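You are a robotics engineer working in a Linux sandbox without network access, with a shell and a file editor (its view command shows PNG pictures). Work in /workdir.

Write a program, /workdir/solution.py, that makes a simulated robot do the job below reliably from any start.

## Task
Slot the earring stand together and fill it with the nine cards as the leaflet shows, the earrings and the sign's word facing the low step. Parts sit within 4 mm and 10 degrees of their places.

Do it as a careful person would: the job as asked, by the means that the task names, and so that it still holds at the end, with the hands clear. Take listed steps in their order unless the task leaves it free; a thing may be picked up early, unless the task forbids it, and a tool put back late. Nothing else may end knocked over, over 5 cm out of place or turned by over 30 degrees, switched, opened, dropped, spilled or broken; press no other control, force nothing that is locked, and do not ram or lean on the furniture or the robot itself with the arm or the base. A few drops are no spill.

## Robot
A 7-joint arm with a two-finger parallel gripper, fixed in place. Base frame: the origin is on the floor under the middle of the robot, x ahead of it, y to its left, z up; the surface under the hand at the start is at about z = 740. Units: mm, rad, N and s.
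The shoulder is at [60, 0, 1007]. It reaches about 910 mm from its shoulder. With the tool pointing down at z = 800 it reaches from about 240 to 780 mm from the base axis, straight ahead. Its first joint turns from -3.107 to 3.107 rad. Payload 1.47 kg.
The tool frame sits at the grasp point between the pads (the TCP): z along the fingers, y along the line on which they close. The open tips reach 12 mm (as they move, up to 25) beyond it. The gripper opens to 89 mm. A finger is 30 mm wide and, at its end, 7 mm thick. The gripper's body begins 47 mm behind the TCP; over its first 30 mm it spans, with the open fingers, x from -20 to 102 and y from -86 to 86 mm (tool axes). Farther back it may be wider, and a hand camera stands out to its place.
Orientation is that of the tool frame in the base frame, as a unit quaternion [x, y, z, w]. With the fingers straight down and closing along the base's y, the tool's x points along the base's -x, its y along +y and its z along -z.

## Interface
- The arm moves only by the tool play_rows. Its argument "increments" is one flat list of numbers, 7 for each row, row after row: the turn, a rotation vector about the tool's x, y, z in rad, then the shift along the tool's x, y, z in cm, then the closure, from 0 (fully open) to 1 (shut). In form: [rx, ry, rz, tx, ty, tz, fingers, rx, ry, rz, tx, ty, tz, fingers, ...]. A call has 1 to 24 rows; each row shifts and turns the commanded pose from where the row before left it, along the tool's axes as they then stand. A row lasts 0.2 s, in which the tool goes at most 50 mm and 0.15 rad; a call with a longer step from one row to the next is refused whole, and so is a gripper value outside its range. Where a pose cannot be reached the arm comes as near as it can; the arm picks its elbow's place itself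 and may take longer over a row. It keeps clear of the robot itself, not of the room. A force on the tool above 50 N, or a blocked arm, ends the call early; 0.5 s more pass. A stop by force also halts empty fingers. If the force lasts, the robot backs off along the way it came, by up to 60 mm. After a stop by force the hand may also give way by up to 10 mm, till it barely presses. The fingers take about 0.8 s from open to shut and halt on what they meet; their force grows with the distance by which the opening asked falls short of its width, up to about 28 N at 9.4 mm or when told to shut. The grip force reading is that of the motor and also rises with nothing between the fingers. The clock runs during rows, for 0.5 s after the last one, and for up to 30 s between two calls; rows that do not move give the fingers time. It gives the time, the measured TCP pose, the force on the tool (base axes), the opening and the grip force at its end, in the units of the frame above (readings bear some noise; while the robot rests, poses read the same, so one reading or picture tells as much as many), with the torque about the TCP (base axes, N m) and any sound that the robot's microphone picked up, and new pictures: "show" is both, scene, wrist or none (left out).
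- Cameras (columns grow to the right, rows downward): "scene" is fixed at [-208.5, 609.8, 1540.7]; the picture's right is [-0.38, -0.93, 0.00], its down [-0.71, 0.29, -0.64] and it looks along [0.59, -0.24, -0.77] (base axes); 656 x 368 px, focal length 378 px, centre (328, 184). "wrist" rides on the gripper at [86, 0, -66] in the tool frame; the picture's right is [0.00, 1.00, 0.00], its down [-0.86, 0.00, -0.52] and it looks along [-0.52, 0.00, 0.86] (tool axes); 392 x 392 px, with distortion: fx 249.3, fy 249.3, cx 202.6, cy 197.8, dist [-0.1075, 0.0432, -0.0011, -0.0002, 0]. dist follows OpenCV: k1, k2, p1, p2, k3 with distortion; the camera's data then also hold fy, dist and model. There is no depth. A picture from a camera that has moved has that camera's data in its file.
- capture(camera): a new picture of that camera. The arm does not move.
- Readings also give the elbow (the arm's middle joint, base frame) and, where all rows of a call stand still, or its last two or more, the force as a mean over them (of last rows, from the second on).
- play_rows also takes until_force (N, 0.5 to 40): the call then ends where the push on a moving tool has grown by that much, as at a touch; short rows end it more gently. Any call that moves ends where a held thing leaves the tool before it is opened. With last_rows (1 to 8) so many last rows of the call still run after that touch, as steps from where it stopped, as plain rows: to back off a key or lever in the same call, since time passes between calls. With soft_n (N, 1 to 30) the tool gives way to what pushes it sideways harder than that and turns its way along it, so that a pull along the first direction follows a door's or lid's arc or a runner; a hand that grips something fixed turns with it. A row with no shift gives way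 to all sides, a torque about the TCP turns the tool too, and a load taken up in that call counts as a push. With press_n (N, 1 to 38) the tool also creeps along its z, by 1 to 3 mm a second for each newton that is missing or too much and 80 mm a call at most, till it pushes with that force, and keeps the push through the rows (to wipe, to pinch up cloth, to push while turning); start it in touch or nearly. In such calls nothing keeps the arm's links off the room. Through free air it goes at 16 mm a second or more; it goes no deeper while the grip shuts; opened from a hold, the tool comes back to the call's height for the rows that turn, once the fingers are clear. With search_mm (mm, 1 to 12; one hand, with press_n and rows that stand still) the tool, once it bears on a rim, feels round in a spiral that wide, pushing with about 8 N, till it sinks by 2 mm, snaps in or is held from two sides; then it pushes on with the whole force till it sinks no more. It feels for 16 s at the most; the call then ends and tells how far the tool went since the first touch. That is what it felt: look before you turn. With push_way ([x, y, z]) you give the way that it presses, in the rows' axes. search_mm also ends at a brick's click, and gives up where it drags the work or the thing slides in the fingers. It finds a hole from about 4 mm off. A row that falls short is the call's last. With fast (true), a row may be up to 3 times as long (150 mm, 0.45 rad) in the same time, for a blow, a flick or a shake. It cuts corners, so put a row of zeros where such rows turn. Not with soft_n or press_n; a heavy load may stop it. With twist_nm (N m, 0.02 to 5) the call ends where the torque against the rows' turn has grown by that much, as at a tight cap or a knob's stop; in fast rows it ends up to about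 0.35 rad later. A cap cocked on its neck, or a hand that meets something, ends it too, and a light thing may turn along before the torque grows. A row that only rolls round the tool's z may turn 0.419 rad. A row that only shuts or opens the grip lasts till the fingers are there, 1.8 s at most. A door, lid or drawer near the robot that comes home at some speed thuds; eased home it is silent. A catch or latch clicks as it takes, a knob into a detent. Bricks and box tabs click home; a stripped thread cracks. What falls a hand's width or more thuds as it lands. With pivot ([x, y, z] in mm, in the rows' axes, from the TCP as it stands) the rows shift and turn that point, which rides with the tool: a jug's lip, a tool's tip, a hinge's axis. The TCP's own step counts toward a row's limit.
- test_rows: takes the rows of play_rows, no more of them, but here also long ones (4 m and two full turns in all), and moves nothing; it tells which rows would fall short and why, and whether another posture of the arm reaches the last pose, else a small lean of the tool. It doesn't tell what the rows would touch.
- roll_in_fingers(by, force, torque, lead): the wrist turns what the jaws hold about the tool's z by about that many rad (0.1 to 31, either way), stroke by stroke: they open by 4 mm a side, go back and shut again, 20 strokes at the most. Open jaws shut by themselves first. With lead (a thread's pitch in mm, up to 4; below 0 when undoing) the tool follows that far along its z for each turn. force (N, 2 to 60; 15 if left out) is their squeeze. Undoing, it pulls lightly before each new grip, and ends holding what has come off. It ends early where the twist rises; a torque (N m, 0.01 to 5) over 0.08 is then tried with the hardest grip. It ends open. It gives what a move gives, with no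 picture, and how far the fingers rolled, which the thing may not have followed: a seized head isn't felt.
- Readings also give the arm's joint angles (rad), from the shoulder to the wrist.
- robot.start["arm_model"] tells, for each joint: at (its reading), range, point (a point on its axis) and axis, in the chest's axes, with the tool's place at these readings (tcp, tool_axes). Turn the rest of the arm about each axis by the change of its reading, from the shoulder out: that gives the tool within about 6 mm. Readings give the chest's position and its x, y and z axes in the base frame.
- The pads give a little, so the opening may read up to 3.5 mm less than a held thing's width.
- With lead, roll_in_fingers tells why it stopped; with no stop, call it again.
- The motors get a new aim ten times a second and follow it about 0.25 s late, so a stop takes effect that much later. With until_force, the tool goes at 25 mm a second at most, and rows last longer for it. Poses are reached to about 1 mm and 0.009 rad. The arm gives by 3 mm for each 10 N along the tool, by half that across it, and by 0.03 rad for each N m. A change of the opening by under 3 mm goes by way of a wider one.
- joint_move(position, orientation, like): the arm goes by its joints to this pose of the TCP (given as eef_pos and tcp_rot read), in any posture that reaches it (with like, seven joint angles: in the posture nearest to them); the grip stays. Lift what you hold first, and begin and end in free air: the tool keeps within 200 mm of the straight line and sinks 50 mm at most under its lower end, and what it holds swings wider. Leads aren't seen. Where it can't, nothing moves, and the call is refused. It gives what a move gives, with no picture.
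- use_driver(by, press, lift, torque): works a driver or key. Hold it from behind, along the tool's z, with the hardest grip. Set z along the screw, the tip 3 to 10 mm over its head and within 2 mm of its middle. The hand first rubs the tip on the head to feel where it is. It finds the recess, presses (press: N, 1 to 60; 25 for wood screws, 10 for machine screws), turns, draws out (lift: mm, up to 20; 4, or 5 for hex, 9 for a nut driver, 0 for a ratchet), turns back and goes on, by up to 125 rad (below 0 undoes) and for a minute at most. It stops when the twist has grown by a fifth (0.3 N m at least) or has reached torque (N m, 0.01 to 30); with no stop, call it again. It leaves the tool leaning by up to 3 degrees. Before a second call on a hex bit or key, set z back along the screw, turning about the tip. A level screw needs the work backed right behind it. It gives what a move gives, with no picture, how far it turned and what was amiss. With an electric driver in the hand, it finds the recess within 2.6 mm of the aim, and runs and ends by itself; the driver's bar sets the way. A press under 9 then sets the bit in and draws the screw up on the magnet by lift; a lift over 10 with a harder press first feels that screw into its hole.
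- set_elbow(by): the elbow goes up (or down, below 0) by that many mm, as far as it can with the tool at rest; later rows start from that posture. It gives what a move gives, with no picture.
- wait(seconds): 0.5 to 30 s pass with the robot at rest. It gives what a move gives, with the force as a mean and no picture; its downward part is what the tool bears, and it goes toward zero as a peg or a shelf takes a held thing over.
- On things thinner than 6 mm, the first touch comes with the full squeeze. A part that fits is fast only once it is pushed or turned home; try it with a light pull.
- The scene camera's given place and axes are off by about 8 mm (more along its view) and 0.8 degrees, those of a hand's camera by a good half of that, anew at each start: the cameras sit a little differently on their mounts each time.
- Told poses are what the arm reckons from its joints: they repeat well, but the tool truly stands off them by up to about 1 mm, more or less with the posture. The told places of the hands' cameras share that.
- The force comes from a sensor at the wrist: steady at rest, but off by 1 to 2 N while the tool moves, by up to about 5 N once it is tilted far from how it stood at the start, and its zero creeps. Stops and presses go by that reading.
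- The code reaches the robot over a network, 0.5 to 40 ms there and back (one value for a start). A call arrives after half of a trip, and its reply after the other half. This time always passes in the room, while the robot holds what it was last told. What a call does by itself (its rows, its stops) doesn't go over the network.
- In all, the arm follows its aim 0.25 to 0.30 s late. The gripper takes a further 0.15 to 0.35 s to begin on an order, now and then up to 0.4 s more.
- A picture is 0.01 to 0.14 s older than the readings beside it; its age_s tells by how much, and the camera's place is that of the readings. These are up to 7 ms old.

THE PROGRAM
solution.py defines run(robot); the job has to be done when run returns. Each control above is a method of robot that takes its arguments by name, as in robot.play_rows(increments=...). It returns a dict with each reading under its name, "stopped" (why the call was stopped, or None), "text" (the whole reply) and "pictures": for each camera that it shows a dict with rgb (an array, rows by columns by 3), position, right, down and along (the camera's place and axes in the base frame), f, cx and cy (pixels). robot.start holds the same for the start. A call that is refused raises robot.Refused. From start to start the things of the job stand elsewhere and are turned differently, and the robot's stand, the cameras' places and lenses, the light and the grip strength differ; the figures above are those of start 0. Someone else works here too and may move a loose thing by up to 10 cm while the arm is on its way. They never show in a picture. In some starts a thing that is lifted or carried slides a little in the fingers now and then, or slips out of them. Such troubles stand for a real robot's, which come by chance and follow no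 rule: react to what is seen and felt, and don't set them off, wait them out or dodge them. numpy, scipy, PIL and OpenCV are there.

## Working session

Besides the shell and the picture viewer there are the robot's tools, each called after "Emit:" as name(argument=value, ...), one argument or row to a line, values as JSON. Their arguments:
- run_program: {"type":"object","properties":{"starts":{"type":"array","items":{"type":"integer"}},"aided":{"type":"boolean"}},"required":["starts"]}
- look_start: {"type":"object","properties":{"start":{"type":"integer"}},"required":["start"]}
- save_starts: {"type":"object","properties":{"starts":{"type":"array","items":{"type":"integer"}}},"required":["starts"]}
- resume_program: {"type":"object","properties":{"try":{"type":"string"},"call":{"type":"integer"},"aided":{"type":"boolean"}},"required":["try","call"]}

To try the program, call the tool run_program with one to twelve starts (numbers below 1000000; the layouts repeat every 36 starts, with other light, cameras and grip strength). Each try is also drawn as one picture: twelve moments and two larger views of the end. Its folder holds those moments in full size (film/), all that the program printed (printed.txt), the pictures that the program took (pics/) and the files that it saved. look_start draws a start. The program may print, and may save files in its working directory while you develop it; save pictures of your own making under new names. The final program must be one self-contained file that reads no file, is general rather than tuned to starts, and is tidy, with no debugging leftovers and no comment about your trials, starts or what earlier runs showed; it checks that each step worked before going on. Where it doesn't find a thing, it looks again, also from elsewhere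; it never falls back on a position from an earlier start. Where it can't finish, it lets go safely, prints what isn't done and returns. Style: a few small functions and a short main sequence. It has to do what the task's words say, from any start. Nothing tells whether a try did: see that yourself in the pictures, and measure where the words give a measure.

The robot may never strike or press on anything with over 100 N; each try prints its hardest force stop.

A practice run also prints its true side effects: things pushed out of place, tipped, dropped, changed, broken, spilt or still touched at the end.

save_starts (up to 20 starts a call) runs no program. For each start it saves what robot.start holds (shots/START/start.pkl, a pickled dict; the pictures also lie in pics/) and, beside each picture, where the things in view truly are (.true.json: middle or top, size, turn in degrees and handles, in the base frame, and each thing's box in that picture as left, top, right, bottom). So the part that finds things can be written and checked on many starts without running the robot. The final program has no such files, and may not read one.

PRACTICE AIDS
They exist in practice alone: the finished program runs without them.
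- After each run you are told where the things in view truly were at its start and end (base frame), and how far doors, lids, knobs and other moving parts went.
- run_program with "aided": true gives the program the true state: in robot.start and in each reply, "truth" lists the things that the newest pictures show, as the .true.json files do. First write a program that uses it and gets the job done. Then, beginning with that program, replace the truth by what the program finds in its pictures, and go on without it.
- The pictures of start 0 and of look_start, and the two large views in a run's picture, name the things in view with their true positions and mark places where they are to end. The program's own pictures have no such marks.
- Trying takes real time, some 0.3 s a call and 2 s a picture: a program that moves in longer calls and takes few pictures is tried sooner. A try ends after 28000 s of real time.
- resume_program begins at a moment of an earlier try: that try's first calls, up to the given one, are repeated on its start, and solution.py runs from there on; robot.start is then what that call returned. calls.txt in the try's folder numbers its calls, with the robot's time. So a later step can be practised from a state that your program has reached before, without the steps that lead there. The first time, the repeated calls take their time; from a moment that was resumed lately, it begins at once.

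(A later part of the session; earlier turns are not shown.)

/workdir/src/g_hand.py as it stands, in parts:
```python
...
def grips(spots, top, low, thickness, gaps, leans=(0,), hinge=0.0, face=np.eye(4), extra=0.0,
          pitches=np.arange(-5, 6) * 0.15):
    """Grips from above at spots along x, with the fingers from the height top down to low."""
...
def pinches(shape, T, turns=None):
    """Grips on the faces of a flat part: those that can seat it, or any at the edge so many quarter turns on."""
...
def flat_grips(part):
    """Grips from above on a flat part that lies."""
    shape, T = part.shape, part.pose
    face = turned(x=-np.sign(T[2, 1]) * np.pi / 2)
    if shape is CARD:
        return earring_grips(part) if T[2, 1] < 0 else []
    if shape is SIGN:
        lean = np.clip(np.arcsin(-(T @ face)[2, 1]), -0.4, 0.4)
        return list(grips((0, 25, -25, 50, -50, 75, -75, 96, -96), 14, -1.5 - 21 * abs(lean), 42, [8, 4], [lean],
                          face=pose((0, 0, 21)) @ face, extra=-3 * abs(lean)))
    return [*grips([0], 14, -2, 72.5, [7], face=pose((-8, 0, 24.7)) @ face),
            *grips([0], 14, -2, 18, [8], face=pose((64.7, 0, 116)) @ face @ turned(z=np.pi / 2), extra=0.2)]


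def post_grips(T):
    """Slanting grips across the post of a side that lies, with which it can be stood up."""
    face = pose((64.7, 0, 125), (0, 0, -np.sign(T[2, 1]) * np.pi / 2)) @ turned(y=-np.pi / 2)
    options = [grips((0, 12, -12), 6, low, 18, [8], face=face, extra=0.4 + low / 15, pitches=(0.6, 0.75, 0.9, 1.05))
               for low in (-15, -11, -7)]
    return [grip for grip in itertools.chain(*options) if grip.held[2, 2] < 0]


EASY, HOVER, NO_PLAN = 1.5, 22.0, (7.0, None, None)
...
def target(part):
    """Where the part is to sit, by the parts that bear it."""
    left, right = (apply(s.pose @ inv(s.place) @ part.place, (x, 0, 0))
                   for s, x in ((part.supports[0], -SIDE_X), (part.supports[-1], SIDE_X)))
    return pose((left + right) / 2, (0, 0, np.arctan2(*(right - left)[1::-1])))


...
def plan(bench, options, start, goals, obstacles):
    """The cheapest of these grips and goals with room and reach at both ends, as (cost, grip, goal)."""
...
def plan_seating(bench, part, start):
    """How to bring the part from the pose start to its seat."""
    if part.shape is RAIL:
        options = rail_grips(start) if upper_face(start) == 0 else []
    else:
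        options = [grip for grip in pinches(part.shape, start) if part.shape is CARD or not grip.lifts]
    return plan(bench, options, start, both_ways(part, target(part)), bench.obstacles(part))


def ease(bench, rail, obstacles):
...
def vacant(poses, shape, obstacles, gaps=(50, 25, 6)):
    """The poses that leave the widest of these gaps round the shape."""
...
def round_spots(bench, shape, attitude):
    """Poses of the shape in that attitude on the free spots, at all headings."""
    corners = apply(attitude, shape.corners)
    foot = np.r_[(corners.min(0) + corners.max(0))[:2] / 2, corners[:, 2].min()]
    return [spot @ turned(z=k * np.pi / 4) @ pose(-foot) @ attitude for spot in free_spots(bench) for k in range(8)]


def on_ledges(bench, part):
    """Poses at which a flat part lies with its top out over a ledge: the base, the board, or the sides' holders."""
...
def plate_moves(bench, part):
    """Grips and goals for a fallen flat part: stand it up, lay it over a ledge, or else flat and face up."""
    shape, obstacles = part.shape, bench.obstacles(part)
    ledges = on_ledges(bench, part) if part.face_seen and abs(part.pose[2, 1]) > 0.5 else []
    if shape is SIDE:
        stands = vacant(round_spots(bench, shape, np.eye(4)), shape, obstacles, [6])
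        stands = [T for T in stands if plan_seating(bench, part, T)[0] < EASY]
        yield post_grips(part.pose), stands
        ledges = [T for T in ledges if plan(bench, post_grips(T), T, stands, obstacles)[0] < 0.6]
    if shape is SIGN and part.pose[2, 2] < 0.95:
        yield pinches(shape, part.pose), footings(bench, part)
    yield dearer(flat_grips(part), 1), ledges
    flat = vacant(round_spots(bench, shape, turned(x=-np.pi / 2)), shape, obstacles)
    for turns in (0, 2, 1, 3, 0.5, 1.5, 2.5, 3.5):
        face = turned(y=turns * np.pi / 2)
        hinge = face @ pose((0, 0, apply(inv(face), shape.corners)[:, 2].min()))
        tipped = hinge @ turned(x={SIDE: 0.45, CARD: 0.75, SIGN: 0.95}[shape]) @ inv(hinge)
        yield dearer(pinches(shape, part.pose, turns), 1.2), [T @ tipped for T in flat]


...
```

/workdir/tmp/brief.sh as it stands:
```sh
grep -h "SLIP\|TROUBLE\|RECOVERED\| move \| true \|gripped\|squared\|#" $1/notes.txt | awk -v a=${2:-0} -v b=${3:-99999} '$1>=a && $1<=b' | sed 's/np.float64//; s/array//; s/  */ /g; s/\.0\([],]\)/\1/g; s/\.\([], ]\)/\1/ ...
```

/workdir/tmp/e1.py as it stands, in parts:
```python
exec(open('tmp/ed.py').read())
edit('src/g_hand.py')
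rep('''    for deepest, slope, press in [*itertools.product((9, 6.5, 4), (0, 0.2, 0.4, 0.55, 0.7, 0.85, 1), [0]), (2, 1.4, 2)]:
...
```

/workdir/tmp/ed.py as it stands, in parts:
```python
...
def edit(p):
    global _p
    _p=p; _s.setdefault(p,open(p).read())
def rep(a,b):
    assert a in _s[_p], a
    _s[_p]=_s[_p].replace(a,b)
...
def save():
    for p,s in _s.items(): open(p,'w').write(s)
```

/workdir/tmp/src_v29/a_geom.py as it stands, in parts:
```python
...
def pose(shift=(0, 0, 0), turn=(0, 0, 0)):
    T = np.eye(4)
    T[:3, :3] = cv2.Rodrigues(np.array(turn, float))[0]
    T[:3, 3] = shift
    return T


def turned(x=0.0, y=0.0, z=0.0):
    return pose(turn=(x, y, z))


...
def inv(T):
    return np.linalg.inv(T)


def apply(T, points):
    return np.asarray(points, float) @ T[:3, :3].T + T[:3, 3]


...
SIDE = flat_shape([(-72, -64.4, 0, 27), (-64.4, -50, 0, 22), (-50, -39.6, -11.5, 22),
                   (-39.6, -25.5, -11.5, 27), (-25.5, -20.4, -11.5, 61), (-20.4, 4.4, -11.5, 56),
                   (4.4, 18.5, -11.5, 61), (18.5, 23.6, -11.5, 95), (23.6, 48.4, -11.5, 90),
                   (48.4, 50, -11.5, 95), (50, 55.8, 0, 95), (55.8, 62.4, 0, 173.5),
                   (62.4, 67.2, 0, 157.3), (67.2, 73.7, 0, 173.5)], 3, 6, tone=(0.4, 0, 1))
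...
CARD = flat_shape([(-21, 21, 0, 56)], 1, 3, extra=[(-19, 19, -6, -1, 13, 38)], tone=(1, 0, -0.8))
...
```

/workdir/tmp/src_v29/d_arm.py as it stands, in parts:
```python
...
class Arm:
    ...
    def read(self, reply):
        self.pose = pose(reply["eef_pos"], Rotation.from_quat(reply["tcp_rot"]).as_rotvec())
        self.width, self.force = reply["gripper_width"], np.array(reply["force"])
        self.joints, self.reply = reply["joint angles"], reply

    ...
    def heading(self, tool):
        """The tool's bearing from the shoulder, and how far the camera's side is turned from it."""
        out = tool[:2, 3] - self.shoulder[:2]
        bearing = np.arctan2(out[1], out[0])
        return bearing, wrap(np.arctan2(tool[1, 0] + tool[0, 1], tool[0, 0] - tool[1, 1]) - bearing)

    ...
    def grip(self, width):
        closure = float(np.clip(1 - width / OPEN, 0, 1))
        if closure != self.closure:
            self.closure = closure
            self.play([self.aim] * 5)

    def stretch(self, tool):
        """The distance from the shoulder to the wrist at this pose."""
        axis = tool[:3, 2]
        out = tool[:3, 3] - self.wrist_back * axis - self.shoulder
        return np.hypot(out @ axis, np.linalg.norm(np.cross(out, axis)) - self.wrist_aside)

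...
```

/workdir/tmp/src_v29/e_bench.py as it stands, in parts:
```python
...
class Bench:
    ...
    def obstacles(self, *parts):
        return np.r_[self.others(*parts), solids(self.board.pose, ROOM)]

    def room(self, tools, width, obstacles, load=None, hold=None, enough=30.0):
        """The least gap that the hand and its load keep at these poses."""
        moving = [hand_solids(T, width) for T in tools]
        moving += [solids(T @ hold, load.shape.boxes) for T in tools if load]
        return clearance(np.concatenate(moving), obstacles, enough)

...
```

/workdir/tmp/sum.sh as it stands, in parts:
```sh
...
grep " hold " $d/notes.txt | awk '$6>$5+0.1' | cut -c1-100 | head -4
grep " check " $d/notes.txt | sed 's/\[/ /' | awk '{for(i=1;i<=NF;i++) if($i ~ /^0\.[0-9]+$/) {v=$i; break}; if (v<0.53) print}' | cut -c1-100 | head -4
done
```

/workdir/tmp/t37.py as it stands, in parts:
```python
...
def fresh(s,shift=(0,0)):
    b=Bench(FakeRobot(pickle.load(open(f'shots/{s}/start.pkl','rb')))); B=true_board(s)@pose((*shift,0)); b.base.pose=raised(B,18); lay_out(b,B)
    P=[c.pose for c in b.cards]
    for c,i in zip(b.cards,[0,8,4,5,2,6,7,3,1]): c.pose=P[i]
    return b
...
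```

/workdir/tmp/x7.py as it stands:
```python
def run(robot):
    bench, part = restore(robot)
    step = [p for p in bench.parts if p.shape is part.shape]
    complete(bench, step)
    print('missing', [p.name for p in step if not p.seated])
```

Emit:
run_program(
  starts=[150,151,152,153,154,155,156,157],
  aided=true,
)

```text
start 150: the program ran to its end; ended at 880 s after 319 calls; force stops 0; side effects: stand rail on the floor; picture: runs/041_start150/film.png
truly, at the start (base frame, mm): stepped side middle [575.0, 370.0, 847.0], turned -45.0 degrees; stepped side middle [639.0, 306.0, 847.0], turned -45.0 degrees; slotted rail middle [434.0, 154.0, 749.0], turned 134.0 degrees; red disc earring card middle [148.0, 579.0, 786.0], turned -45.0 degrees; teal disc earring card middle [231.0, 574.0, 786.0], turned -45.0 degrees; yellow disc earring card middle [65.0, 584.0, 786.0], turned -45.0 degrees; slotted rail middle [519.0, 189.0, 761.0], turned 138.0 degrees; teal drop earring card middle [143.0, 662.0, 786.0], turned -45.0 degrees; yellow drop earring card middle [153.0, 496.0, 786.0], turned -45.0 degrees; red drop earring card middle [192.0, 535.0, 786.0], turned -45.0 degrees; slotted rail middle [596.0, 334.0, 761.0], turned 40.0 degrees; yellow bar earring card middle [109.0, 540.0, 786.0], turned -45.0 degrees; red bar earring card middle [104.0, 623.0, 786.0], turned -45.0 degrees; teal bar earring card middle [187.0, 618.0, 786.0], turned -45.0 degrees; earrings sign middle [272.0, 689.0, 773.0], turned -45.0 degrees; earring stand board middle [378.0, 456.0, 753.0], turned -45.0 degrees
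truly, at the end (base frame, mm): stepped side middle [335.0, 534.0, 851.0], turned -45.0 degrees; stepped side middle [456.0, 414.0, 851.0], turned -45.0 degrees; slotted rail middle [136.0, 249.0, 42.0], turned 99.0 degrees; red disc earring card middle [147.0, 578.0, 785.0], turned -45.0 degrees; teal disc earring card middle [230.0, 574.0, 785.0], turned -45.0 degrees; yellow disc earring card middle [64.0, 583.0, 785.0], turned -45.0 degrees; slotted rail middle [358.0, 436.0, 795.0], turned 135.0 degrees; teal drop earring card middle [142.0, 661.0, 785.0], turned -45.0 degrees; yellow drop earring card middle [152.0, 495.0, 785.0], turned -45.0 degrees; red drop earring card middle [191.0, 534.0, 785.0], turned -45.0 degrees; slotted rail middle [389.0, 468.0, 829.0], turned 135.0 degrees; yellow bar earring card middle [108.0, 539.0, 785.0], turned -45.0 degrees; red bar earring card middle [103.0, 622.0, 785.0], turned -45.0 degrees; teal bar earring card middle [186.0, 617.0, 785.0], turned -45.0 degrees; earrings sign middle [272.0, 689.0, 773.0], turned -45.0 degrees; earring stand base middle [396.0, 474.0, 761.0], turned -45.0 degrees
right side: it slipped out
top rail: it slipped out
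top rail: it was not seen
top rail: it was not seen
top rail: it was not seen
top rail: it was not seen
top rail: it was not seen
top rail: it was not seen
top rail: it was not seen
top rail: it was not seen
top rail: it was not seen
top rail: it was not seen
top rail: it has been moved
The work can't go on.
Not done: top rail, yellow disc, teal disc, red disc, red drop, yellow drop, teal drop, teal bar, red bar, yellow bar, sign

start 151: the program ran to its end; ended at 512 s after 196 calls; force stops 0; side effects: none; picture: runs/041_start151/film.png
truly, at the start (base frame, mm): stepped side middle [540.0, 334.0, 847.0], turned -45.0 degrees; stepped side middle [603.0, 271.0, 847.0], turned -45.0 degrees; slotted rail middle [421.0, 152.0, 761.0], turned -45.0 degrees; red disc earring card middle [113.0, 544.0, 786.0], turned -45.0 degrees; teal disc earring card middle [195.0, 539.0, 786.0], turned -45.0 degrees; yellow disc earring card middle [30.0, 549.0, 786.0], turned -45.0 degrees; slotted rail middle [467.0, 171.0, 761.0], turned 135.0 degrees; teal drop earring card middle [107.0, 626.0, 786.0], turned -45.0 degrees; yellow drop earring card middle [117.0, 461.0, 786.0], turned -45.0 degrees; red drop earring card middle [156.0, 500.0, 786.0], turned -45.0 degrees; slotted rail middle [638.0, 186.0, 757.0], turned -124.0 degrees; yellow bar earring card middle [74.0, 505.0, 786.0], turned -45.0 degrees; red bar earring card middle [69.0, 588.0, 786.0], turned -45.0 degrees; teal bar earring card middle [151.0, 583.0, 786.0], turned -45.0 degrees; earrings sign middle [237.0, 654.0, 773.0], turned -45.0 degrees; earring stand base middle [361.0, 438.0, 761.0], turned -45.0 degrees
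truly, at the end (base frame, mm): stepped side middle [300.0, 499.0, 851.0], turned -45.0 degrees; stepped side middle [420.0, 378.0, 851.0], turned -45.0 degrees; slotted rail middle [385.0, 464.0, 863.0], turned -45.0 degrees; red disc earring card middle [112.0, 543.0, 785.0], turned -45.0 degrees; teal disc earring card middle [195.0, 538.0, 785.0], turned -45.0 degrees; yellow disc earring card middle [29.0, 548.0, 785.0], turned -45.0 degrees; slotted rail middle [354.0, 432.0, 829.0], turned 135.0 degrees; teal drop earring card middle [107.0, 626.0, 785.0], turned -45.0 degrees; yellow drop earring card middle [116.0, 460.0, 785.0], turned -45.0 degrees; red drop earring card middle [155.0, 499.0, 785.0], turned -45.0 degrees; slotted rail middle [323.0, 401.0, 795.0], turned -45.0 degrees; yellow bar earring card middle [73.0, 504.0, 785.0], turned -45.0 degrees; red bar earring card middle [68.0, 587.0, 785.0], turned -45.0 degrees; teal bar earring card middle [151.0, 582.0, 785.0], turned -45.0 degrees; earrings sign middle [237.0, 654.0, 773.0], turned -45.0 degrees; earring stand base middle [361.0, 438.0, 761.0], turned -45.0 degrees
right side: it slipped out
top rail: it slipped out
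END OF PRACTICE
Not done: yellow disc, teal disc, red disc, red drop, yellow drop, teal drop, teal bar, red bar, yellow bar, sign

start 152: the program ran to its end; ended at 670 s after 249 calls; force stops 0; side effects: stand side on the floor; picture: runs/041_start152/film.png
truly, at the start (base frame, mm): stepped side middle [504.0, 370.0, 847.0], turned -45.0 degrees; stepped side middle [568.0, 306.0, 847.0], turned -45.0 degrees; slotted rail middle [385.0, 187.0, 761.0], turned -45.0 degrees; red disc earring card middle [77.0, 579.0, 786.0], turned -45.0 degrees; teal disc earring card middle [160.0, 574.0, 786.0], turned -45.0 degrees; yellow disc earring card middle [-5.0, 584.0, 786.0], turned -45.0 degrees; slotted rail middle [424.0, 226.0, 761.0], turned -45.0 degrees; teal drop earring card middle [72.0, 662.0, 786.0], turned -45.0 degrees; yellow drop earring card middle [82.0, 496.0, 786.0], turned -45.0 degrees; red drop earring card middle [121.0, 535.0, 786.0], turned -45.0 degrees; slotted rail middle [462.0, 264.0, 761.0], turned -45.0 degrees; yellow bar earring card middle [38.0, 540.0, 786.0], turned -45.0 degrees; red bar earring card middle [33.0, 623.0, 786.0], turned -45.0 degrees; teal bar earring card middle [116.0, 618.0, 786.0], turned -45.0 degrees; earrings sign middle [202.0, 689.0, 773.0], turned -45.0 degrees; earring stand board middle [308.0, 456.0, 753.0], turned -45.0 degrees
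truly, at the end (base frame, mm): stepped side middle [-349.0, -114.0, 3.0], turned -105.0 degrees; stepped side middle [386.0, 414.0, 851.0], turned -45.0 degrees; slotted rail middle [385.0, 187.0, 761.0], turned -45.0 degrees; red disc earring card middle [76.0, 578.0, 785.0], turned -45.0 degrees; teal disc earring card middle [159.0, 574.0, 785.0], turned -45.0 degrees; yellow disc earring card middle [-6.0, 583.0, 785.0], turned -45.0 degrees; slotted rail middle [424.0, 226.0, 761.0], turned -45.0 degrees; teal drop earring card middle [71.0, 661.0, 785.0], turned -45.0 degrees; yellow drop earring card middle [81.0, 495.0, 785.0], turned -45.0 degrees; red drop earring card middle [120.0, 534.0, 785.0], turned -45.0 degrees; slotted rail middle [462.0, 264.0, 761.0], turned -45.0 degrees; yellow bar earring card middle [37.0, 539.0, 785.0], turned -45.0 degrees; red bar earring card middle [32.0, 622.0, 785.0], turned -45.0 degrees; teal bar earring card middle [115.0, 617.0, 785.0], turned -45.0 degrees; earrings sign middle [202.0, 689.0, 773.0], turned -45.0 degrees; earring stand base middle [325.0, 474.0, 761.0], turned -45.0 degrees
left side: it slipped out
left side: there is no room to grip it
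left side: it was not found
left side: it was not found
left side: it was not found
The work can't go on.
Not done: left side, low rail, middle rail, top rail, yellow disc, teal disc, red disc, red drop, yellow drop, teal drop, teal bar, red bar, yellow bar, sign

start 153: the program ran to its end; ended at 281 s after 99 calls; force stops 0; side effects: none; picture: runs/041_start153/film.png
truly, at the start (base frame, mm): stepped side middle [610.0, 405.0, 847.0], turned -45.0 degrees; stepped side middle [674.0, 342.0, 847.0], turned -45.0 degrees; slotted rail middle [491.0, 223.0, 761.0], turned -45.0 degrees; red disc earring card middle [183.0, 615.0, 786.0], turned -45.0 degrees; teal disc earring card middle [266.0, 610.0, 786.0], turned -45.0 degrees; yellow disc earring card middle [101.0, 620.0, 786.0], turned -45.0 degrees; slotted rail middle [595.0, 205.0, 761.0], turned 131.0 degrees; teal drop earring card middle [178.0, 697.0, 786.0], turned -45.0 degrees; yellow drop earring card middle [188.0, 532.0, 786.0], turned -45.0 degrees; red drop earring card middle [227.0, 571.0, 786.0], turned -45.0 degrees; slotted rail middle [680.0, 392.0, 761.0], turned 43.0 degrees; yellow bar earring card middle [144.0, 576.0, 786.0], turned -45.0 degrees; red bar earring card middle [139.0, 658.0, 786.0], turned -45.0 degrees; teal bar earring card middle [222.0, 653.0, 786.0], turned -45.0 degrees; earrings sign middle [308.0, 725.0, 773.0], turned -45.0 degrees
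truly, at the end (base frame, mm): stepped side middle [371.0, 569.0, 851.0], turned -45.0 degrees; stepped side middle [523.0, 470.0, 779.0], turned -41.0 degrees; slotted rail middle [491.0, 223.0, 761.0], turned -45.0 degrees; red disc earring card middle [183.0, 614.0, 785.0], turned -45.0 degrees; teal disc earring card middle [265.0, 609.0, 785.0], turned -45.0 degrees; yellow disc earring card middle [100.0, 619.0, 785.0], turned -45.0 degrees; slotted rail middle [595.0, 205.0, 761.0], turned 131.0 degrees; teal drop earring card middle [177.0, 696.0, 785.0], turned -45.0 degrees; yellow drop earring card middle [187.0, 531.0, 785.0], turned -45.0 degrees; red drop earring card middle [226.0, 570.0, 785.0], turned -45.0 degrees; slotted rail middle [680.0, 392.0, 761.0], turned 43.0 degrees; yellow bar earring card middle [143.0, 575.0, 785.0], turned -45.0 degrees; red bar earring card middle [138.0, 658.0, 785.0], turned -45.0 degrees; teal bar earring card middle [221.0, 653.0, 785.0], turned -45.0 degrees; earrings sign middle [308.0, 725.0, 773.0], turned -45.0 degrees; earring stand base middle [431.0, 509.0, 761.0], turned -45.0 degrees
right side: it slipped out
right side: there is no room to grip it
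right side: there is no room to grip it
right side: there is no room to grip it
right side: there is no room to grip it
The work can't go on.
Not done: right side, low rail, middle rail, top rail, yellow disc, teal disc, red disc, red drop, yellow drop, teal drop, teal bar, red bar, yellow bar, sign

start 154: the program ran to its end; ended at 375 s after 154 calls; force stops 0; side effects: none; picture: runs/041_start154/film.png
truly, at the start (base frame, mm): stepped side middle [504.0, 441.0, 847.0], turned -45.0 degrees; stepped side middle [568.0, 377.0, 847.0], turned -45.0 degrees; slotted rail middle [385.0, 258.0, 761.0], turned -45.0 degrees; red disc earring card middle [77.0, 650.0, 786.0], turned -45.0 degrees; teal disc earring card middle [160.0, 645.0, 786.0], turned -45.0 degrees; yellow disc earring card middle [-5.0, 655.0, 786.0], turned -45.0 degrees; slotted rail middle [424.0, 296.0, 761.0], turned -45.0 degrees; teal drop earring card middle [72.0, 733.0, 786.0], turned -45.0 degrees; yellow drop earring card middle [82.0, 567.0, 786.0], turned -45.0 degrees; red drop earring card middle [121.0, 606.0, 786.0], turned -45.0 degrees; slotted rail middle [462.0, 334.0, 761.0], turned -45.0 degrees; yellow bar earring card middle [38.0, 611.0, 786.0], turned -45.0 degrees; red bar earring card middle [33.0, 694.0, 786.0], turned -45.0 degrees; teal bar earring card middle [116.0, 689.0, 786.0], turned -45.0 degrees; earrings sign middle [202.0, 760.0, 773.0], turned -45.0 degrees; earring stand base middle [325.0, 544.0, 761.0], turned -45.0 degrees
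truly, at the end (base frame, mm): stepped side middle [266.0, 605.0, 851.0], turned -45.0 degrees; stepped side middle [385.0, 484.0, 851.0], turned -45.0 degrees; slotted rail middle [350.0, 569.0, 863.0], turned -45.0 degrees; red disc earring card middle [76.0, 649.0, 785.0], turned -45.0 degrees; teal disc earring card middle [159.0, 644.0, 785.0], turned -45.0 degrees; yellow disc earring card middle [-6.0, 654.0, 785.0], turned -45.0 degrees; slotted rail middle [319.0, 538.0, 829.0], turned -45.0 degrees; teal drop earring card middle [71.0, 732.0, 785.0], turned -45.0 degrees; yellow drop earring card middle [81.0, 566.0, 785.0], turned -45.0 degrees; red drop earring card middle [120.0, 605.0, 785.0], turned -45.0 degrees; slotted rail middle [288.0, 507.0, 795.0], turned -45.0 degrees; yellow bar earring card middle [37.0, 610.0, 785.0], turned -45.0 degrees; red bar earring card middle [32.0, 693.0, 785.0], turned -45.0 degrees; teal bar earring card middle [115.0, 688.0, 785.0], turned -45.0 degrees; earrings sign middle [202.0, 760.0, 773.0], turned -45.0 degrees; earring stand base middle [325.0, 544.0, 761.0], turned -45.0 degrees
right side: it slipped out
middle rail: it slipped out
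END OF PRACTICE
Not done: yellow disc, teal disc, red disc, red drop, yellow drop, teal drop, teal bar, red bar, yellow bar, sign

start 155: the program ran to its end; ended at 809 s after 305 calls; force stops 0; side effects: none; picture: runs/041_start155/film.png
truly, at the start (base frame, mm): stepped side middle [610.0, 334.0, 847.0], turned -45.0 degrees; stepped side middle [674.0, 271.0, 847.0], turned -45.0 degrees; slotted rail middle [537.0, 114.0, 761.0], turned 141.0 degrees; red disc earring card middle [183.0, 544.0, 786.0], turned -45.0 degrees; teal disc earring card middle [266.0, 539.0, 786.0], turned -45.0 degrees; yellow disc earring card middle [101.0, 549.0, 786.0], turned -45.0 degrees; slotted rail middle [530.0, 190.0, 761.0], turned -45.0 degrees; teal drop earring card middle [178.0, 626.0, 786.0], turned -45.0 degrees; yellow drop earring card middle [188.0, 461.0, 786.0], turned -45.0 degrees; red drop earring card middle [227.0, 500.0, 786.0], turned -45.0 degrees; slotted rail middle [568.0, 228.0, 761.0], turned -45.0 degrees; yellow bar earring card middle [144.0, 505.0, 786.0], turned -45.0 degrees; red bar earring card middle [139.0, 588.0, 786.0], turned -45.0 degrees; teal bar earring card middle [222.0, 583.0, 786.0], turned -45.0 degrees; earrings sign middle [308.0, 654.0, 773.0], turned -45.0 degrees; earring stand board middle [414.0, 421.0, 753.0], turned -45.0 degrees
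truly, at the end (base frame, mm): stepped side middle [371.0, 498.0, 851.0], turned -45.0 degrees; stepped side middle [491.0, 378.0, 851.0], turned -45.0 degrees; slotted rail middle [456.0, 462.0, 863.0], turned -45.0 degrees; red disc earring card middle [183.0, 543.0, 785.0], turned -45.0 degrees; teal disc earring card middle [265.0, 538.0, 785.0], turned -45.0 degrees; yellow disc earring card middle [100.0, 548.0, 785.0], turned -45.0 degrees; slotted rail middle [394.0, 400.0, 795.0], turned -45.0 degrees; teal drop earring card middle [177.0, 626.0, 785.0], turned -45.0 degrees; yellow drop earring card middle [187.0, 460.0, 785.0], turned -45.0 degrees; red drop earring card middle [226.0, 499.0, 785.0], turned -45.0 degrees; slotted rail middle [424.0, 431.0, 829.0], turned -45.0 degrees; yellow bar earring card middle [143.0, 504.0, 785.0], turned -45.0 degrees; red bar earring card middle [138.0, 587.0, 785.0], turned -45.0 degrees; teal bar earring card middle [221.0, 582.0, 785.0], turned -45.0 degrees; earrings sign middle [308.0, 654.0, 773.0], turned -45.0 degrees; earring stand base middle [431.0, 438.0, 761.0], turned -45.0 degrees
left side: it slipped out
left side: there is no room to grip it
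low rail: it slipped out
top rail: it was not seen
END OF PRACTICE
Not done: yellow disc, teal disc, red disc, red drop, yellow drop, teal drop, teal bar, red bar, yellow bar, sign

start 156: the program ran to its end; ended at 503 s after 197 calls; force stops 0; side effects: none; picture: runs/041_start156/film.png
truly, at the start (base frame, mm): stepped side middle [575.0, 299.0, 847.0], turned -45.0 degrees; stepped side middle [639.0, 235.0, 847.0], turned -45.0 degrees; slotted rail middle [456.0, 117.0, 761.0], turned -45.0 degrees; red disc earring card middle [148.0, 509.0, 786.0], turned -45.0 degrees; teal disc earring card middle [231.0, 504.0, 786.0], turned -45.0 degrees; yellow disc earring card middle [65.0, 514.0, 786.0], turned -45.0 degrees; slotted rail middle [494.0, 155.0, 761.0], turned -45.0 degrees; teal drop earring card middle [143.0, 591.0, 786.0], turned -45.0 degrees; yellow drop earring card middle [153.0, 426.0, 786.0], turned -45.0 degrees; red drop earring card middle [192.0, 465.0, 786.0], turned -45.0 degrees; slotted rail middle [532.0, 193.0, 761.0], turned -45.0 degrees; yellow bar earring card middle [109.0, 470.0, 786.0], turned -45.0 degrees; red bar earring card middle [104.0, 552.0, 786.0], turned -45.0 degrees; teal bar earring card middle [187.0, 547.0, 786.0], turned -45.0 degrees; earrings sign middle [272.0, 619.0, 773.0], turned -45.0 degrees; earring stand base middle [396.0, 403.0, 761.0], turned -45.0 degrees
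truly, at the end (base frame, mm): stepped side middle [336.0, 463.0, 851.0], turned -45.0 degrees; stepped side middle [456.0, 343.0, 851.0], turned -45.0 degrees; slotted rail middle [359.0, 365.0, 795.0], turned -45.0 degrees; red disc earring card middle [147.0, 508.0, 785.0], turned -45.0 degrees; teal disc earring card middle [230.0, 503.0, 785.0], turned -45.0 degrees; yellow disc earring card middle [64.0, 513.0, 785.0], turned -45.0 degrees; slotted rail middle [389.0, 397.0, 829.0], turned -45.0 degrees; teal drop earring card middle [142.0, 590.0, 785.0], turned -45.0 degrees; yellow drop earring card middle [152.0, 425.0, 785.0], turned -45.0 degrees; red drop earring card middle [191.0, 464.0, 785.0], turned -45.0 degrees; slotted rail middle [421.0, 428.0, 863.0], turned -45.0 degrees; yellow bar earring card middle [108.0, 469.0, 785.0], turned -45.0 degrees; red bar earring card middle [103.0, 551.0, 785.0], turned -45.0 degrees; teal bar earring card middle [186.0, 546.0, 785.0], turned -45.0 degrees; earrings sign middle [272.0, 619.0, 773.0], turned -45.0 degrees; earring stand base middle [396.0, 403.0, 761.0], turned -45.0 degrees
right side: it slipped out
low rail: it slipped out
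END OF PRACTICE
Not done: yellow disc, teal disc, red disc, red drop, yellow drop, teal drop, teal bar, red bar, yellow bar, sign

start 157: the program ran to its end; ended at 666 s after 243 calls; force stops 0; side effects: stand side on the floor; picture: runs/041_start157/film.png
truly, at the start (base frame, mm): stepped side middle [504.0, 441.0, 847.0], turned -45.0 degrees; stepped side middle [568.0, 377.0, 847.0], turned -45.0 degrees; slotted rail middle [354.0, 272.0, 761.0], turned 147.0 degrees; red disc earring card middle [77.0, 650.0, 786.0], turned -45.0 degrees; teal disc earring card middle [160.0, 645.0, 786.0], turned -45.0 degrees; yellow disc earring card middle [-5.0, 655.0, 786.0], turned -45.0 degrees; slotted rail middle [424.0, 296.0, 761.0], turned -45.0 degrees; teal drop earring card middle [72.0, 733.0, 786.0], turned -45.0 degrees; yellow drop earring card middle [82.0, 567.0, 786.0], turned -45.0 degrees; red drop earring card middle [121.0, 606.0, 786.0], turned -45.0 degrees; slotted rail middle [682.0, 358.0, 752.0], turned 43.0 degrees; yellow bar earring card middle [38.0, 611.0, 786.0], turned -45.0 degrees; red bar earring card middle [33.0, 694.0, 786.0], turned -45.0 degrees; teal bar earring card middle [116.0, 689.0, 786.0], turned -45.0 degrees; earrings sign middle [202.0, 760.0, 773.0], turned -45.0 degrees; earring stand board middle [308.0, 527.0, 753.0], turned -45.0 degrees
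truly, at the end (base frame, mm): stepped side middle [266.0, 605.0, 851.0], turned -45.0 degrees; slotted rail middle [354.0, 272.0, 761.0], turned 147.0 degrees; red disc earring card middle [76.0, 649.0, 785.0], turned -45.0 degrees; teal disc earring card middle [159.0, 644.0, 785.0], turned -45.0 degrees; yellow disc earring card middle [-6.0, 654.0, 785.0], turned -45.0 degrees; slotted rail middle [424.0, 296.0, 761.0], turned -45.0 degrees; teal drop earring card middle [71.0, 732.0, 785.0], turned -45.0 degrees; yellow drop earring card middle [81.0, 566.0, 785.0], turned -45.0 degrees; red drop earring card middle [120.0, 605.0, 785.0], turned -45.0 degrees; slotted rail middle [682.0, 358.0, 752.0], turned 43.0 degrees; yellow bar earring card middle [37.0, 610.0, 785.0], turned -45.0 degrees; red bar earring card middle [32.0, 693.0, 785.0], turned -45.0 degrees; teal bar earring card middle [115.0, 688.0, 785.0], turned -45.0 degrees; earrings sign middle [202.0, 760.0, 773.0], turned -45.0 degrees; earring stand base middle [325.0, 544.0, 761.0], turned -45.0 degrees; earring stand board middle [308.0, 527.0, 753.0], turned -45.0 degrees
right side: it slipped out
right side: it was not seen
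right side: it was not found
right side: it was not found
right side: it was not found
right side: it was not found
The work can't go on.
Not done: right side, low rail, middle rail, top rail, yellow disc, teal disc, red disc, red drop, yellow drop, teal drop, teal bar, red bar, yellow bar, sign
```

```bash
cd /workdir; for s in 152 157; do echo == $s; sh tmp/brief.sh runs/041_start$s | head -42; done; echo == 153;  sh tmp/brief.sh runs/041_start153 | head -5; grep "spot" runs/041_start153/notes.txt | head -1
```

```text
== 152
32 SLIP left side 4 19 0.0
32 TROUBLE it slipped out
49 true left side [([53, 48, 20], 90), ([289, 51, 94], 0)] seen (([55, 50, 21]), 90, (-1.0))
49 move left side 1.04 72.5 0 [ 20 14 20 -0 127 -127]
56 gripped left side 72.0 1.04 1
70 true left side [([20, -68, 20], 90), ([289, 51, 94], 0)] seen (([ 21, -66, 21]), 90, (-1.0))
70 move left side -0.04 18 0 [ 1 -135 12 0 0 180]
77 gripped left side 18.1 -0.04 1
92 true left side [([1, -56, 28], 74), ([289, 51, 94], 0)] seen (([ 2, -54, 29]), 73, (0.96))
92 move left side -0.04 18 0 [ 1 -135 12 0 0 180]
100 gripped left side 18.1 -0.04 1
114 true left side [([0, -53, 29], 73), ([289, 51, 94], 0)] seen (([ 1, -52, 31]), 73, (0.95))
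114 move left side -0.04 18 0 [ 1 -135 12 0 0 180]
122 gripped left side 18.1 -0.04 1
127 # play_rows 329.7 ['heard: thud']
136 true left side [([-62, -894, -750], 90), ([289, 51, 94], 0)] seen None
136 TROUBLE there is no room to grip it
172 true left side [([-62, -894, -750], 90), ([84, -1, 98], 0)] seen None
184 true left side [([-62, -894, -750], 90), ([84, -1, 98], 0)] seen None
187 TROUBLE it was not found
201 true left side [([-62, -894, -750], 90), ([84, -1, 98], 0)] seen None
211 true left side [([-62, -894, -750], 90), ([84, -1, 98], 0)] seen None
223 true left side [([-62, -894, -750], 90), ([84, -1, 98], 0)] seen None
226 TROUBLE it was not found
242 true left side [([-62, -894, -750], 90), ([84, -1, 98], 0)] seen None
247 TROUBLE it was not found
248 TROUBLE The work can't go on.
== 157
48 SLIP right side 7 16 0.0
48 TROUBLE it slipped out
65 true right side [([-84, 1, 98], 0), ([81, 28, 30], 72)] seen (([81, 28, 30]), 72, (-0.95))
65 move right side -0.04 18 0 [20 -1 29 0 0 90]
71 gripped right side 17.9 -0.04 1
87 true right side [([-84, 1, 98], 0), ([113, 6, 20], 90)] seen (([112, 4, 21]), 90, (1.0))
87 move right side -0.04 18 0 [ 1 -135 12 0 0 180]
94 gripped right side 17.9 -0.04 1
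100 # play_rows 257.3 ['heard: thud, thud']
101 # play_rows 259.6 ['heard: thud']
109 true right side [([-84, 1, 98], 0), ([-389, -260, -750], 90)] seen None
109 TROUBLE it was not seen
125 true right side [([-84, 1, 98], 0), ([-389, -260, -750], 90)] seen None
134 true right side [([-84, 1, 98], 0), ([-389, -260, -750], 90)] seen None
139 TROUBLE it was not found
155 true right side [([-84, 1, 98], 0), ([-389, -260, -750], 90)] seen None
164 true right side [([-84, 1, 98], 0), ([-389, -260, -750], 90)] seen None
174 true right side [([-84, 1, 98], 0), ([-389, -260, -750], 90)] seen None
179 TROUBLE it was not found
197 true right side [([-84, 1, 98], 0), ([-389, -260, -750], 90)] seen None
206 true right side [([-84, 1, 98], 0), ([-389, -260, -750], 90)] seen None
211 TROUBLE it was not found
227 true right side [([-84, 1, 98], 0), ([-389, -260, -750], 90)] seen None
236 true right side [([-84, 1, 98], 0), ([-389, -260, -750], 90)] seen None
241 TROUBLE it was not found
242 TROUBLE The work can't go on.
== 153
50 SLIP right side 6 16 0.0
50 TROUBLE it slipped out
67 true right side [([-85, 0, 98], 0), ([93, 38, 26], 75)] seen (([93, 36, 27]), 75, (-0.97))
67 TROUBLE there is no room to grip it
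77 true right side [([-85, 0, 98], 0), ([93, 38, 26], 75)] seen (([93, 36, 26]), 75, (-0.97))
67 spot right side 0.75 [171.  40.   6. -56. -60.  78.]
```

```bash
cd /workdir && for s in 150 155; do echo == $s; grep -h "SLIP\|TROUBLE\| move \|inspect\| rail 0\|gripped" runs/041_start$s/notes.txt | sed 's/  */ /g' | cut -c1-90 | head -50; done; awk '{k=$1; n[k]++; if ($6=="-") f[k]++} END {for (k in n) print k, n[k], f[k]+0}' tmp/t51.txt; grep -- " - " tmp/t51.txt | head -40
```

```text
== 150
22 rail 0.78
22 rail 0.76
22 rail 0.66
29 gripped left side 5.9 [-0.3 0.4 0.1] 26.3 0.11 1
47 gripped right side 5.9 [-0.1 0.3 0.2] 26.7 0.26 1
50 SLIP right side 6 16 0.0
50 TROUBLE it slipped out
69 move right side 0.43 18 0 [20. -2. 29. -0. 0. 90.]
75 gripped right side 18.1 [ 0.5 0.3 -0.2] 27.4 0.43 1
97 gripped right side 5.9 [ 0.3 -0.1 0.2] 26.3 0.04 1
114 gripped low rail 24.0 [0.4 0.4 0.3] 26.9 0.04 1
117 hold low rail 0.63 0.63 [ 0.2 -1.9 -0.4 0. 0.3 -0.1]
125 check low rail 0.7 [-0.2 -0.5 -0.3 0.7 -0.1 0.2]
132 gripped middle rail 24.0 [-0.1 0.2 0.6] 26.7 0.44 1
136 hold middle rail 0.69 0.69 [-1.6 -0.1 -0.6 -0. 0.2 -0.1]
142 check middle rail 0.72 [-0.1 0.2 -0.3 0.8 0.2 -0.2]
149 inspect 0.74 [ 0.1 -0. -0.4 -0. -0.1 0.2] 0
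156 gripped top rail 24.0 [0.3 0.1 0. ] 26.5 1.04 1
159 SLIP top rail 2 31 0.0
159 TROUBLE it slipped out
167 rail 0.44
174 inspect 0.39 [ -4.2 -3.5 0.5 119.5 0.3 -0. ] 1
174 TROUBLE it was not seen
181 rail 0.39
188 inspect 0.34 [ 3.2 -6.3 -1.3 -59.7 0.1 -0.4] 3
188 TROUBLE it was not seen
195 rail 0.56
200 inspect 0.57 [ -3.2 1.2 15.5 177.3 -0.2 0. ] 0
200 TROUBLE it was not seen
209 rail 0.53
214 inspect 0.59 [ 2.3 2.5 6.5 -117.8 -0.4 -0.6] 3
214 TROUBLE it was not seen
223 rail 0.54
230 inspect 0.59 [-10. -0.6 14.7 1.1 -0. -0.1] 2
230 TROUBLE it was not seen
237 rail 0.57
242 inspect 0.61 [ -8.5 -19.7 -3.6 89.8 -0.3 -0.4] 2
242 TROUBLE it was not seen
251 rail 0.39
258 inspect 0.39 [-11.2 -1.7 5.3 -8.7 0.1 0.2] 1
258 TROUBLE it was not seen
265 rail 0.38
270 inspect 0.39 [-4.1 2.9 4. -6.2 0.1 0.2] 1
270 TROUBLE it was not seen
279 rail 0.28
284 inspect 0.3 [ 1.9 5.6 -3.5 3.9 -0.4 -0.1] 3
284 TROUBLE it was not seen
291 rail 0.66
298 inspect 0.68 [-2.9 -0.5 5.7 1.8 0.4 0.1] 1
298 TROUBLE it was not seen
== 155
22 rail 0.82
22 rail 0.8
22 rail 0.71
29 gripped left side 6.0 [-0.2 0.2 0.2] 27.8 0.11 1
32 SLIP left side 4 19 0.0
32 TROUBLE it slipped out
49 move left side 1.26 72.5 0 [ 20. 14. 21. -0. 127. -127.]
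56 gripped left side 67.2 [ 0.2 -0.3 -0.2] 27.5 1.26 1
71 move left side -0.04 18 0 [20. -1. 29. 0. 0. 90.]
78 gripped left side 18.0 [-0.7 -0.4 -0.1] 28.4 -0.04 1
96 move left side 1.04 72.5 0 [20. 14. 21. 90. 0. 0.]
105 gripped left side 72.0 [-0.2 -0.5 0.1] 28.0 1.04 1
119 move left side -0.04 18 0 [20. -1. 29. 0. 0. 90.]
126 gripped left side 18.0 [-0.6 -0.7 0.1] 27.9 -0.04 1
146 TROUBLE there is no room to grip it
154 gripped right side 6.0 [-0.5 -0.2 -0.2] 27.3 0.26 1
181 gripped left side 6.0 [-0.4 -0.4 0.2] 27.3 0.04 1
197 gripped low rail 24.0 [-0.3 -0.3 0. ] 28.2 0.04 1
200 SLIP low rail 10 20 0.0
200 TROUBLE it slipped out
209 rail 0.62
214 inspect 0.74 [-0.4 0.4 -2.1 0. 0. 0.1] 0
220 gripped low rail 24.0 [-0.1 -1. 0.8] 27.7 0.04 1
223 hold low rail 0.71 0.71 [-0.1 1.7 -2.1 -0. 0.1 0.2]
229 check low rail 0.67 [ 0.3 -0.1 0.2 0.4 -0.1 0. ]
234 gripped middle rail 24.0 [-0.3 -0.5 0.2] 27.8 0.04 1
237 hold middle rail 0.73 0.73 [ 0.3 2. -0.3 -0. -0. 0.1]
243 check middle rail 0.68 [-0.2 -0.2 -0.4 1.3 0.2 0.1]
250 inspect 0.26 [ -4.6 0.7 0.6 157.2 2.2 2.2] 2
250 TROUBLE it was not seen
259 rail 0.73
264 inspect 0.72 [ 0.2 -0.9 0.2 0. 0. -0. ] 3
264 move top rail 0.44 18 0 [ 245. -125. 15. 0. 55. 171.]
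271 gripped top rail 18.0 [-0.2 0.1 0.4] 27.9 0.44 1
288 inspect 0.75 [ -0.4 4.6 -4.5 -35.5 -0. -0.1] 0
294 gripped top rail 24.0 [-0.5 -0.2 0.1] 27.7 0.49 1
298 hold top rail 0.71 0.71 [-0.3 1.9 -0.1 0. 0.1 0.3]
304 check top rail 0.73 [ 0.1 -0.2 -0.2 1.1 0.1 0. ]
304 TROUBLE END OF PRACTICE
0 30 0
1 30 1
2 30 1
2 drop -154 114 111    -   
1 drop -131 99 224    -   
```

```bash
cd /workdir && cat tmp/t37.py; cat tmp/resume2.py; for s in 150 151 154 156; do echo == $s; sh tmp/brief.sh runs/041_start$s | grep side | head -12; done
```

```text
# plan the standard parts in every layout, with the shoulder shifted too
exec(open('/workdir/tmp/common.py').read())
def fresh(s,shift=(0,0)):
    b=Bench(FakeRobot(pickle.load(open(f'shots/{s}/start.pkl','rb')))); B=true_board(s)@pose((*shift,0)); b.base.pose=raised(B,18); lay_out(b,B)
    P=[c.pose for c in b.cards]
    for c,i in zip(b.cards,[0,8,4,5,2,6,7,3,1]): c.pose=P[i]
    return b
if __name__=='__main__':
  seen=set()
  for s in range(36):
    b=fresh(s); key=tuple((apply(inv(b.board.pose),b.arm.shoulder)[:2]/20).round())
    if key in seen: continue
    seen.add(key); out=[]; t=time.time()
    for p in b.parts[2:]:
        if p.shape is not RAIL: out.append(plan_seating(b,p,p.pose)[0])
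        p.pose=target(p)@turned(x=.16*(p.shape is CARD)); p.seated=True
    print(s,apply(inv(b.board.pose),b.arm.shoulder).round(),np.round(out,1),round(time.time()-t,1),flush=True)
# usage: resume2.py DIR n [script] -> solution that goes on from the first put_in state at or after call n
import sys,glob,pickle,base64
def load(path):
    out=[]
    with open(path,'rb') as f:
        while True:
            try: out.append(pickle.load(f))
            except EOFError: return out
d='runs/'+sys.argv[1]; st=[s for s in load(d+'/states.pkl') if s['n']>=int(sys.argv[2]) and s['at']=='put_in'][0]
src=''.join(open(x).read() for x in sorted(glob.glob('src/*.py')))
src+=f'''
import pickle as _pk, base64 as _b64
def restore(robot):
    st = _pk.loads(_b64.b64decode({base64.b64encode(pickle.dumps(st))!r}))
    robot.start = dict(robot.start); robot.start.setdefault('arm_model', {pickle.load(open(d+'/log.pkl','rb'))[2]['arm_model']!r})
    b = Bench(robot); b.arm.mount, b.mat, b.arm.closure = st['mount'], st['mat'], st['closure']
    for p, v in zip(b.parts, st['parts']): p.pose, p.seated, p.last_seen, p.face_seen = v
    return b, [p for p in b.parts if p.name == st['name']][0]
'''+open(sys.argv[3] if len(sys.argv)>3 else 'tmp/x7.py').read()+open('tmp/dbg.py').read()
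open('solution.py','w').write(src); print(sys.argv[1],st['n'],st['name'])
== 150
50 SLIP right side 6 16 0.0
69 true right side [([-83, 1, 98], 0), ([94, 50, 29], 78)] seen (([92, 49, 30]), 78, (-0.97))
69 move right side 0.43 18 0 [20 -2 29 -0 0 90]
90 true right side [([-83, 1, 98], 0), ([21, -1, 109], 0)] seen (([ 20, -2, 109]), 0, (0.01))
107 RECOVERED right side 67
== 151
48 SLIP right side 7 16 0.0
65 true right side [([-86, 0, 98], 0), ([83, 59, 27], 75)] seen None
76 true right side [([-86, 0, 98], 0), ([83, 59, 27], 75)] seen (([84, 59, 28]), 75, (-0.97))
76 move right side -0.04 18 0 [20 -1 29 0 -0 90]
82 gripped right side 18.0 -0.04 1
97 true right side [([-86, 0, 98], 0), ([21, -1, 109], 0)] seen (([ 21, -1, 110]), 0, (-0.0))
114 RECOVERED right side 74
== 154
48 SLIP right side 0 16 0.0
65 true right side [([-86, 1, 98], 0), ([290, 50, 101], 5)] seen (([290, 49, 102]), 5, (0.0))
82 RECOVERED right side 42
== 156
48 SLIP right side 5 16 0.0
65 true right side [([-84, 0, 98], 0), ([143, 41, 11], 96)] seen (([142, 41, 12]), 96, (-1.0))
65 move right side 1.11 72.5 0 [ 20 13 20 -0 127 -127]
72 gripped right side 72.0 1.11 1
86 true right side [([-84, 0, 98], 0), ([20, -68, 20], 90)] seen (([ 17, -67, 21]), 90, (-1.0))
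86 move right side -0.04 18 0 [20 -1 29 0 -0 90]
93 gripped right side 18.0 -0.04 1
111 true right side [([-84, 0, 98], 0), ([13, -1, 109], 0)] seen (([ 12, -1, 109]), 0, (0.0))
128 RECOVERED right side 88
```

```bash
cd /workdir && python - <<'E'
exec(open('tmp/ed.py').read())
edit('src/g_hand.py')
rep("""        options = [grip for grip in pinches(part.shape, start) if part.shape is CARD or not grip.lifts]
""","""        options = [grip for grip in pinches(part.shape, start) if part.shape is CARD or not grip.lifts]
    if part.shape is SIDE and abs(start[2, 1]) > 0.3:
        options += post_grips(start)
""")
rep("with which it can be stood up.","with which it can be turned upright.")
rep("""        stands = vacant(round_spots(bench, shape, np.eye(4)), shape, obstacles, [6])
        stands = [T for T in stands if plan_seating(bench, part, T)[0] < EASY]
        yield post_grips(part.pose), stands
        ledges = [T for T in ledges if plan(bench, post_grips(T), T, stands, obstacles)[0] < 0.6]
""","""        ledges = [T for T in ledges if plan_seating(bench, part, T)[0] < 1]
""")
rep("""            *grips([0], 14, -2, 18, [8], face=pose((64.7, 0, 116)) @ face @ turned(z=np.pi / 2), extra=0.2)]""",
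"""            *grips([0], 14, -2, 18, [8], face=pose((64.7, 0, 116)) @ face @ turned(z=np.pi / 2), extra=0.2),
            *grips([0], 14, -2, 27, [8, 4], face=pose((-69, 0, 13.5)) @ face, extra=0.8)]""")
save()
E
cat > tmp/t52.py <<'E'
__name__='x'; exec(open('/workdir/tmp/t37.py').read())
seen=set()
for s in range(36):
    b=fresh(s); key=tuple((apply(inv(b.board.pose),b.arm.shoulder)[:2]/60).round())
    if key in seen: continue
    seen.add(key)
    if len(seen)%2!=int(sys.argv[1]): continue
    out=[]; t=time.time()
    for p in b.sides:
        for up in (1,-1):
            p.pose=b.board.pose@pose((0,0,400),(up*np.pi/2,0,0))
            out.append(' '.join('%.1f'%plan_seating(b,p,T)[0] for T in on_ledges(b,p)))
        p.pose=target(p); p.seated=True
    print(s,apply(inv(b.board.pose),b.arm.shoulder).round()[:2],' | '.join(out),round(time.time()-t),flush=True)
E
OMP_NUM_THREADS=1 python tmp/t52.py 0 > tmp/a.txt & OMP_NUM_THREADS=1 python tmp/t52.py 1; wait; cat tmp/a.txt
```

```text
0 [  97. -572.] 7.0 1.8 | 0.0 0.9 | 0.5 0.5 | 0.0 0.9 0
3 [ 147. -523.] 1.4 1.8 | 0.0 2.1 | 0.5 1.8 | 0.0 2.1 0
11 [  47. -573.] 0.9 1.3 | 0.0 0.3 | 0.5 0.5 | 0.0 0.3 0
19 [  47. -472.] 7.0 -0.0 | 0.6 1.9 | 7.0 0.5 | 0.6 1.9 0
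22 [  97. -473.] 7.0 1.8 | 0.2 2.0 | 7.0 1.8 | 0.2 2.0 0
2 [ 205. -505.] 7.0 1.8 | 0.0 2.2 | 0.5 1.9 | 0.0 2.2 0
10 [ 197. -573.] 7.0 2.1 | 0.0 2.3 | 0.7 1.9 | 0.0 2.2 0
12 [  48. -523.] 0.0 -0.0 | 0.0 1.9 | 0.5 0.5 | 0.0 1.9 0
21 [ 198. -522.] 7.0 1.8 | 0.0 2.2 | 0.5 1.9 | 0.0 2.2 0
```

```bash
cd /workdir && cat > tmp/t53.py <<'E'
__name__='x'; exec(open('/workdir/tmp/t37.py').read())
for s in (19,2):
    b=fresh(s); p=b.sides[0]; p.pose=b.board.pose@pose((0,0,400),(np.pi/2,0,0)); ob=b.obstacles(p); T=on_ledges(b,p)[0]; G=target(p); B=inv(b.board.pose)
    print(s,[apply(B@x,(64.7,0,173)).round() for x in on_ledges(b,p)])
    for g in post_grips(T)[:8]:
        r=lambda P:(round(b.arm.span-b.arm.stretch(P)),round(b.arm.heading(P)[1],1),round(b.room([P],g.opening,ob),1))
        print(round(g.cost,2),'pick',(B@T@g.at)[:3,2].round(1),(B@T@g.at)[:3,0].round(1),np.array(r(T@g.at)),'seat',(B@G@g.held)[:3,2].round(1),(B@G@g.held)[:3,0].round(1),np.array(r(G@g.held)))
E
OMP_NUM_THREADS=1 python tmp/t53.py
```

```text
19 [array([  85., -160.,   21.]), array([ 310., -260.,    3.])]
-0.04 pick [ 0.   0.6 -0.8] [0.  0.8 0.6] [490.    0.1   6.5] seat [ 0.8  0.  -0.6] [-0.6 -0.  -0.8] [72.   1.3 30. ]
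0.11 pick [ 0.   0.7 -0.7] [-0.   0.7  0.7] [496.    0.1   6.4] seat [ 0.7  0.  -0.7] [-0.7 -0.  -0.7] [83.   1.3 30. ]
0.26 pick [ 0.   0.8 -0.6] [-0.   0.6  0.8] [489.    0.1   6.4] seat [ 0.6  0.  -0.8] [-0.8 -0.  -0.6] [94.   1.3 30. ]
0.41 pick [ 0.   0.9 -0.5] [-0.   0.5  0.9] [487.    0.1   6.3] seat [ 0.5  0.  -0.9] [-0.9 -0.  -0.5] [106.    1.3  30. ]
0.16 pick [ 0.   0.6 -0.8] [0.  0.8 0.6] [501.    0.1   6.5] seat [ 0.8  0.  -0.6] [-0.6 -0.  -0.8] [70.   1.3 30. ]
0.31 pick [ 0.   0.7 -0.7] [-0.   0.7  0.7] [506.    0.1   6.4] seat [ 0.7  0.  -0.7] [-0.7 -0.  -0.7] [81.   1.3 30. ]
0.46 pick [ 0.   0.8 -0.6] [-0.   0.6  0.8] [497.    0.1   6.4] seat [ 0.6  0.  -0.8] [-0.8 -0.  -0.6] [92.   1.3 30. ]
0.61 pick [ 0.   0.9 -0.5] [-0.   0.5  0.9] [498.    0.1   6.3] seat [ 0.5  0.  -0.9] [-0.9 -0.  -0.5] [103.    1.3  30. ]
2 [array([  85., -160.,   21.]), array([ 310., -260.,    3.])]
-0.04 pick [ 0.   0.6 -0.8] [-0.   0.8  0.6] [439.   -0.3   6.5] seat [ 0.8  0.  -0.6] [-0.6  0.  -0.8] [-55.    1.1  30. ]
0.11 pick [ 0.   0.7 -0.7] [-0.   0.7  0.7] [452.   -0.3   6.4] seat [ 0.7  0.  -0.7] [-0.7  0.  -0.7] [-40.    1.1  30. ]
0.26 pick [ 0.   0.8 -0.6] [-0.   0.6  0.8] [456.   -0.3   6.4] seat [ 0.6  0.  -0.8] [-0.8 -0.  -0.6] [-23.    1.1  30. ]
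0.41 pick [ 0.   0.9 -0.5] [-0.   0.5  0.9] [456.   -0.3   6.3] seat [ 0.5  0.  -0.9] [-0.9 -0.  -0.5] [-5.   1.1 30. ]
0.16 pick [ 0.   0.6 -0.8] [-0.   0.8  0.6] [449.   -0.3   6.5] seat [ 0.8  0.  -0.6] [-0.6  0.  -0.8] [-56.    1.1  30. ]
0.31 pick [ 0.   0.7 -0.7] [-0.   0.7  0.7] [462.   -0.3   6.4] seat [ 0.7  0.  -0.7] [-0.7  0.  -0.7] [-41.    1.1  30. ]
0.46 pick [ 0.   0.8 -0.6] [-0.   0.6  0.8] [466.   -0.3   6.4] seat [ 0.6  0.  -0.8] [-0.8 -0.  -0.6] [-25.    1.1  30. ]
0.61 pick [ 0.   0.9 -0.5] [-0.   0.5  0.9] [466.   -0.3   6.3] seat [ 0.5  0.  -0.9] [-0.9 -0.  -0.5] [-7.   1.1 30. ]
```

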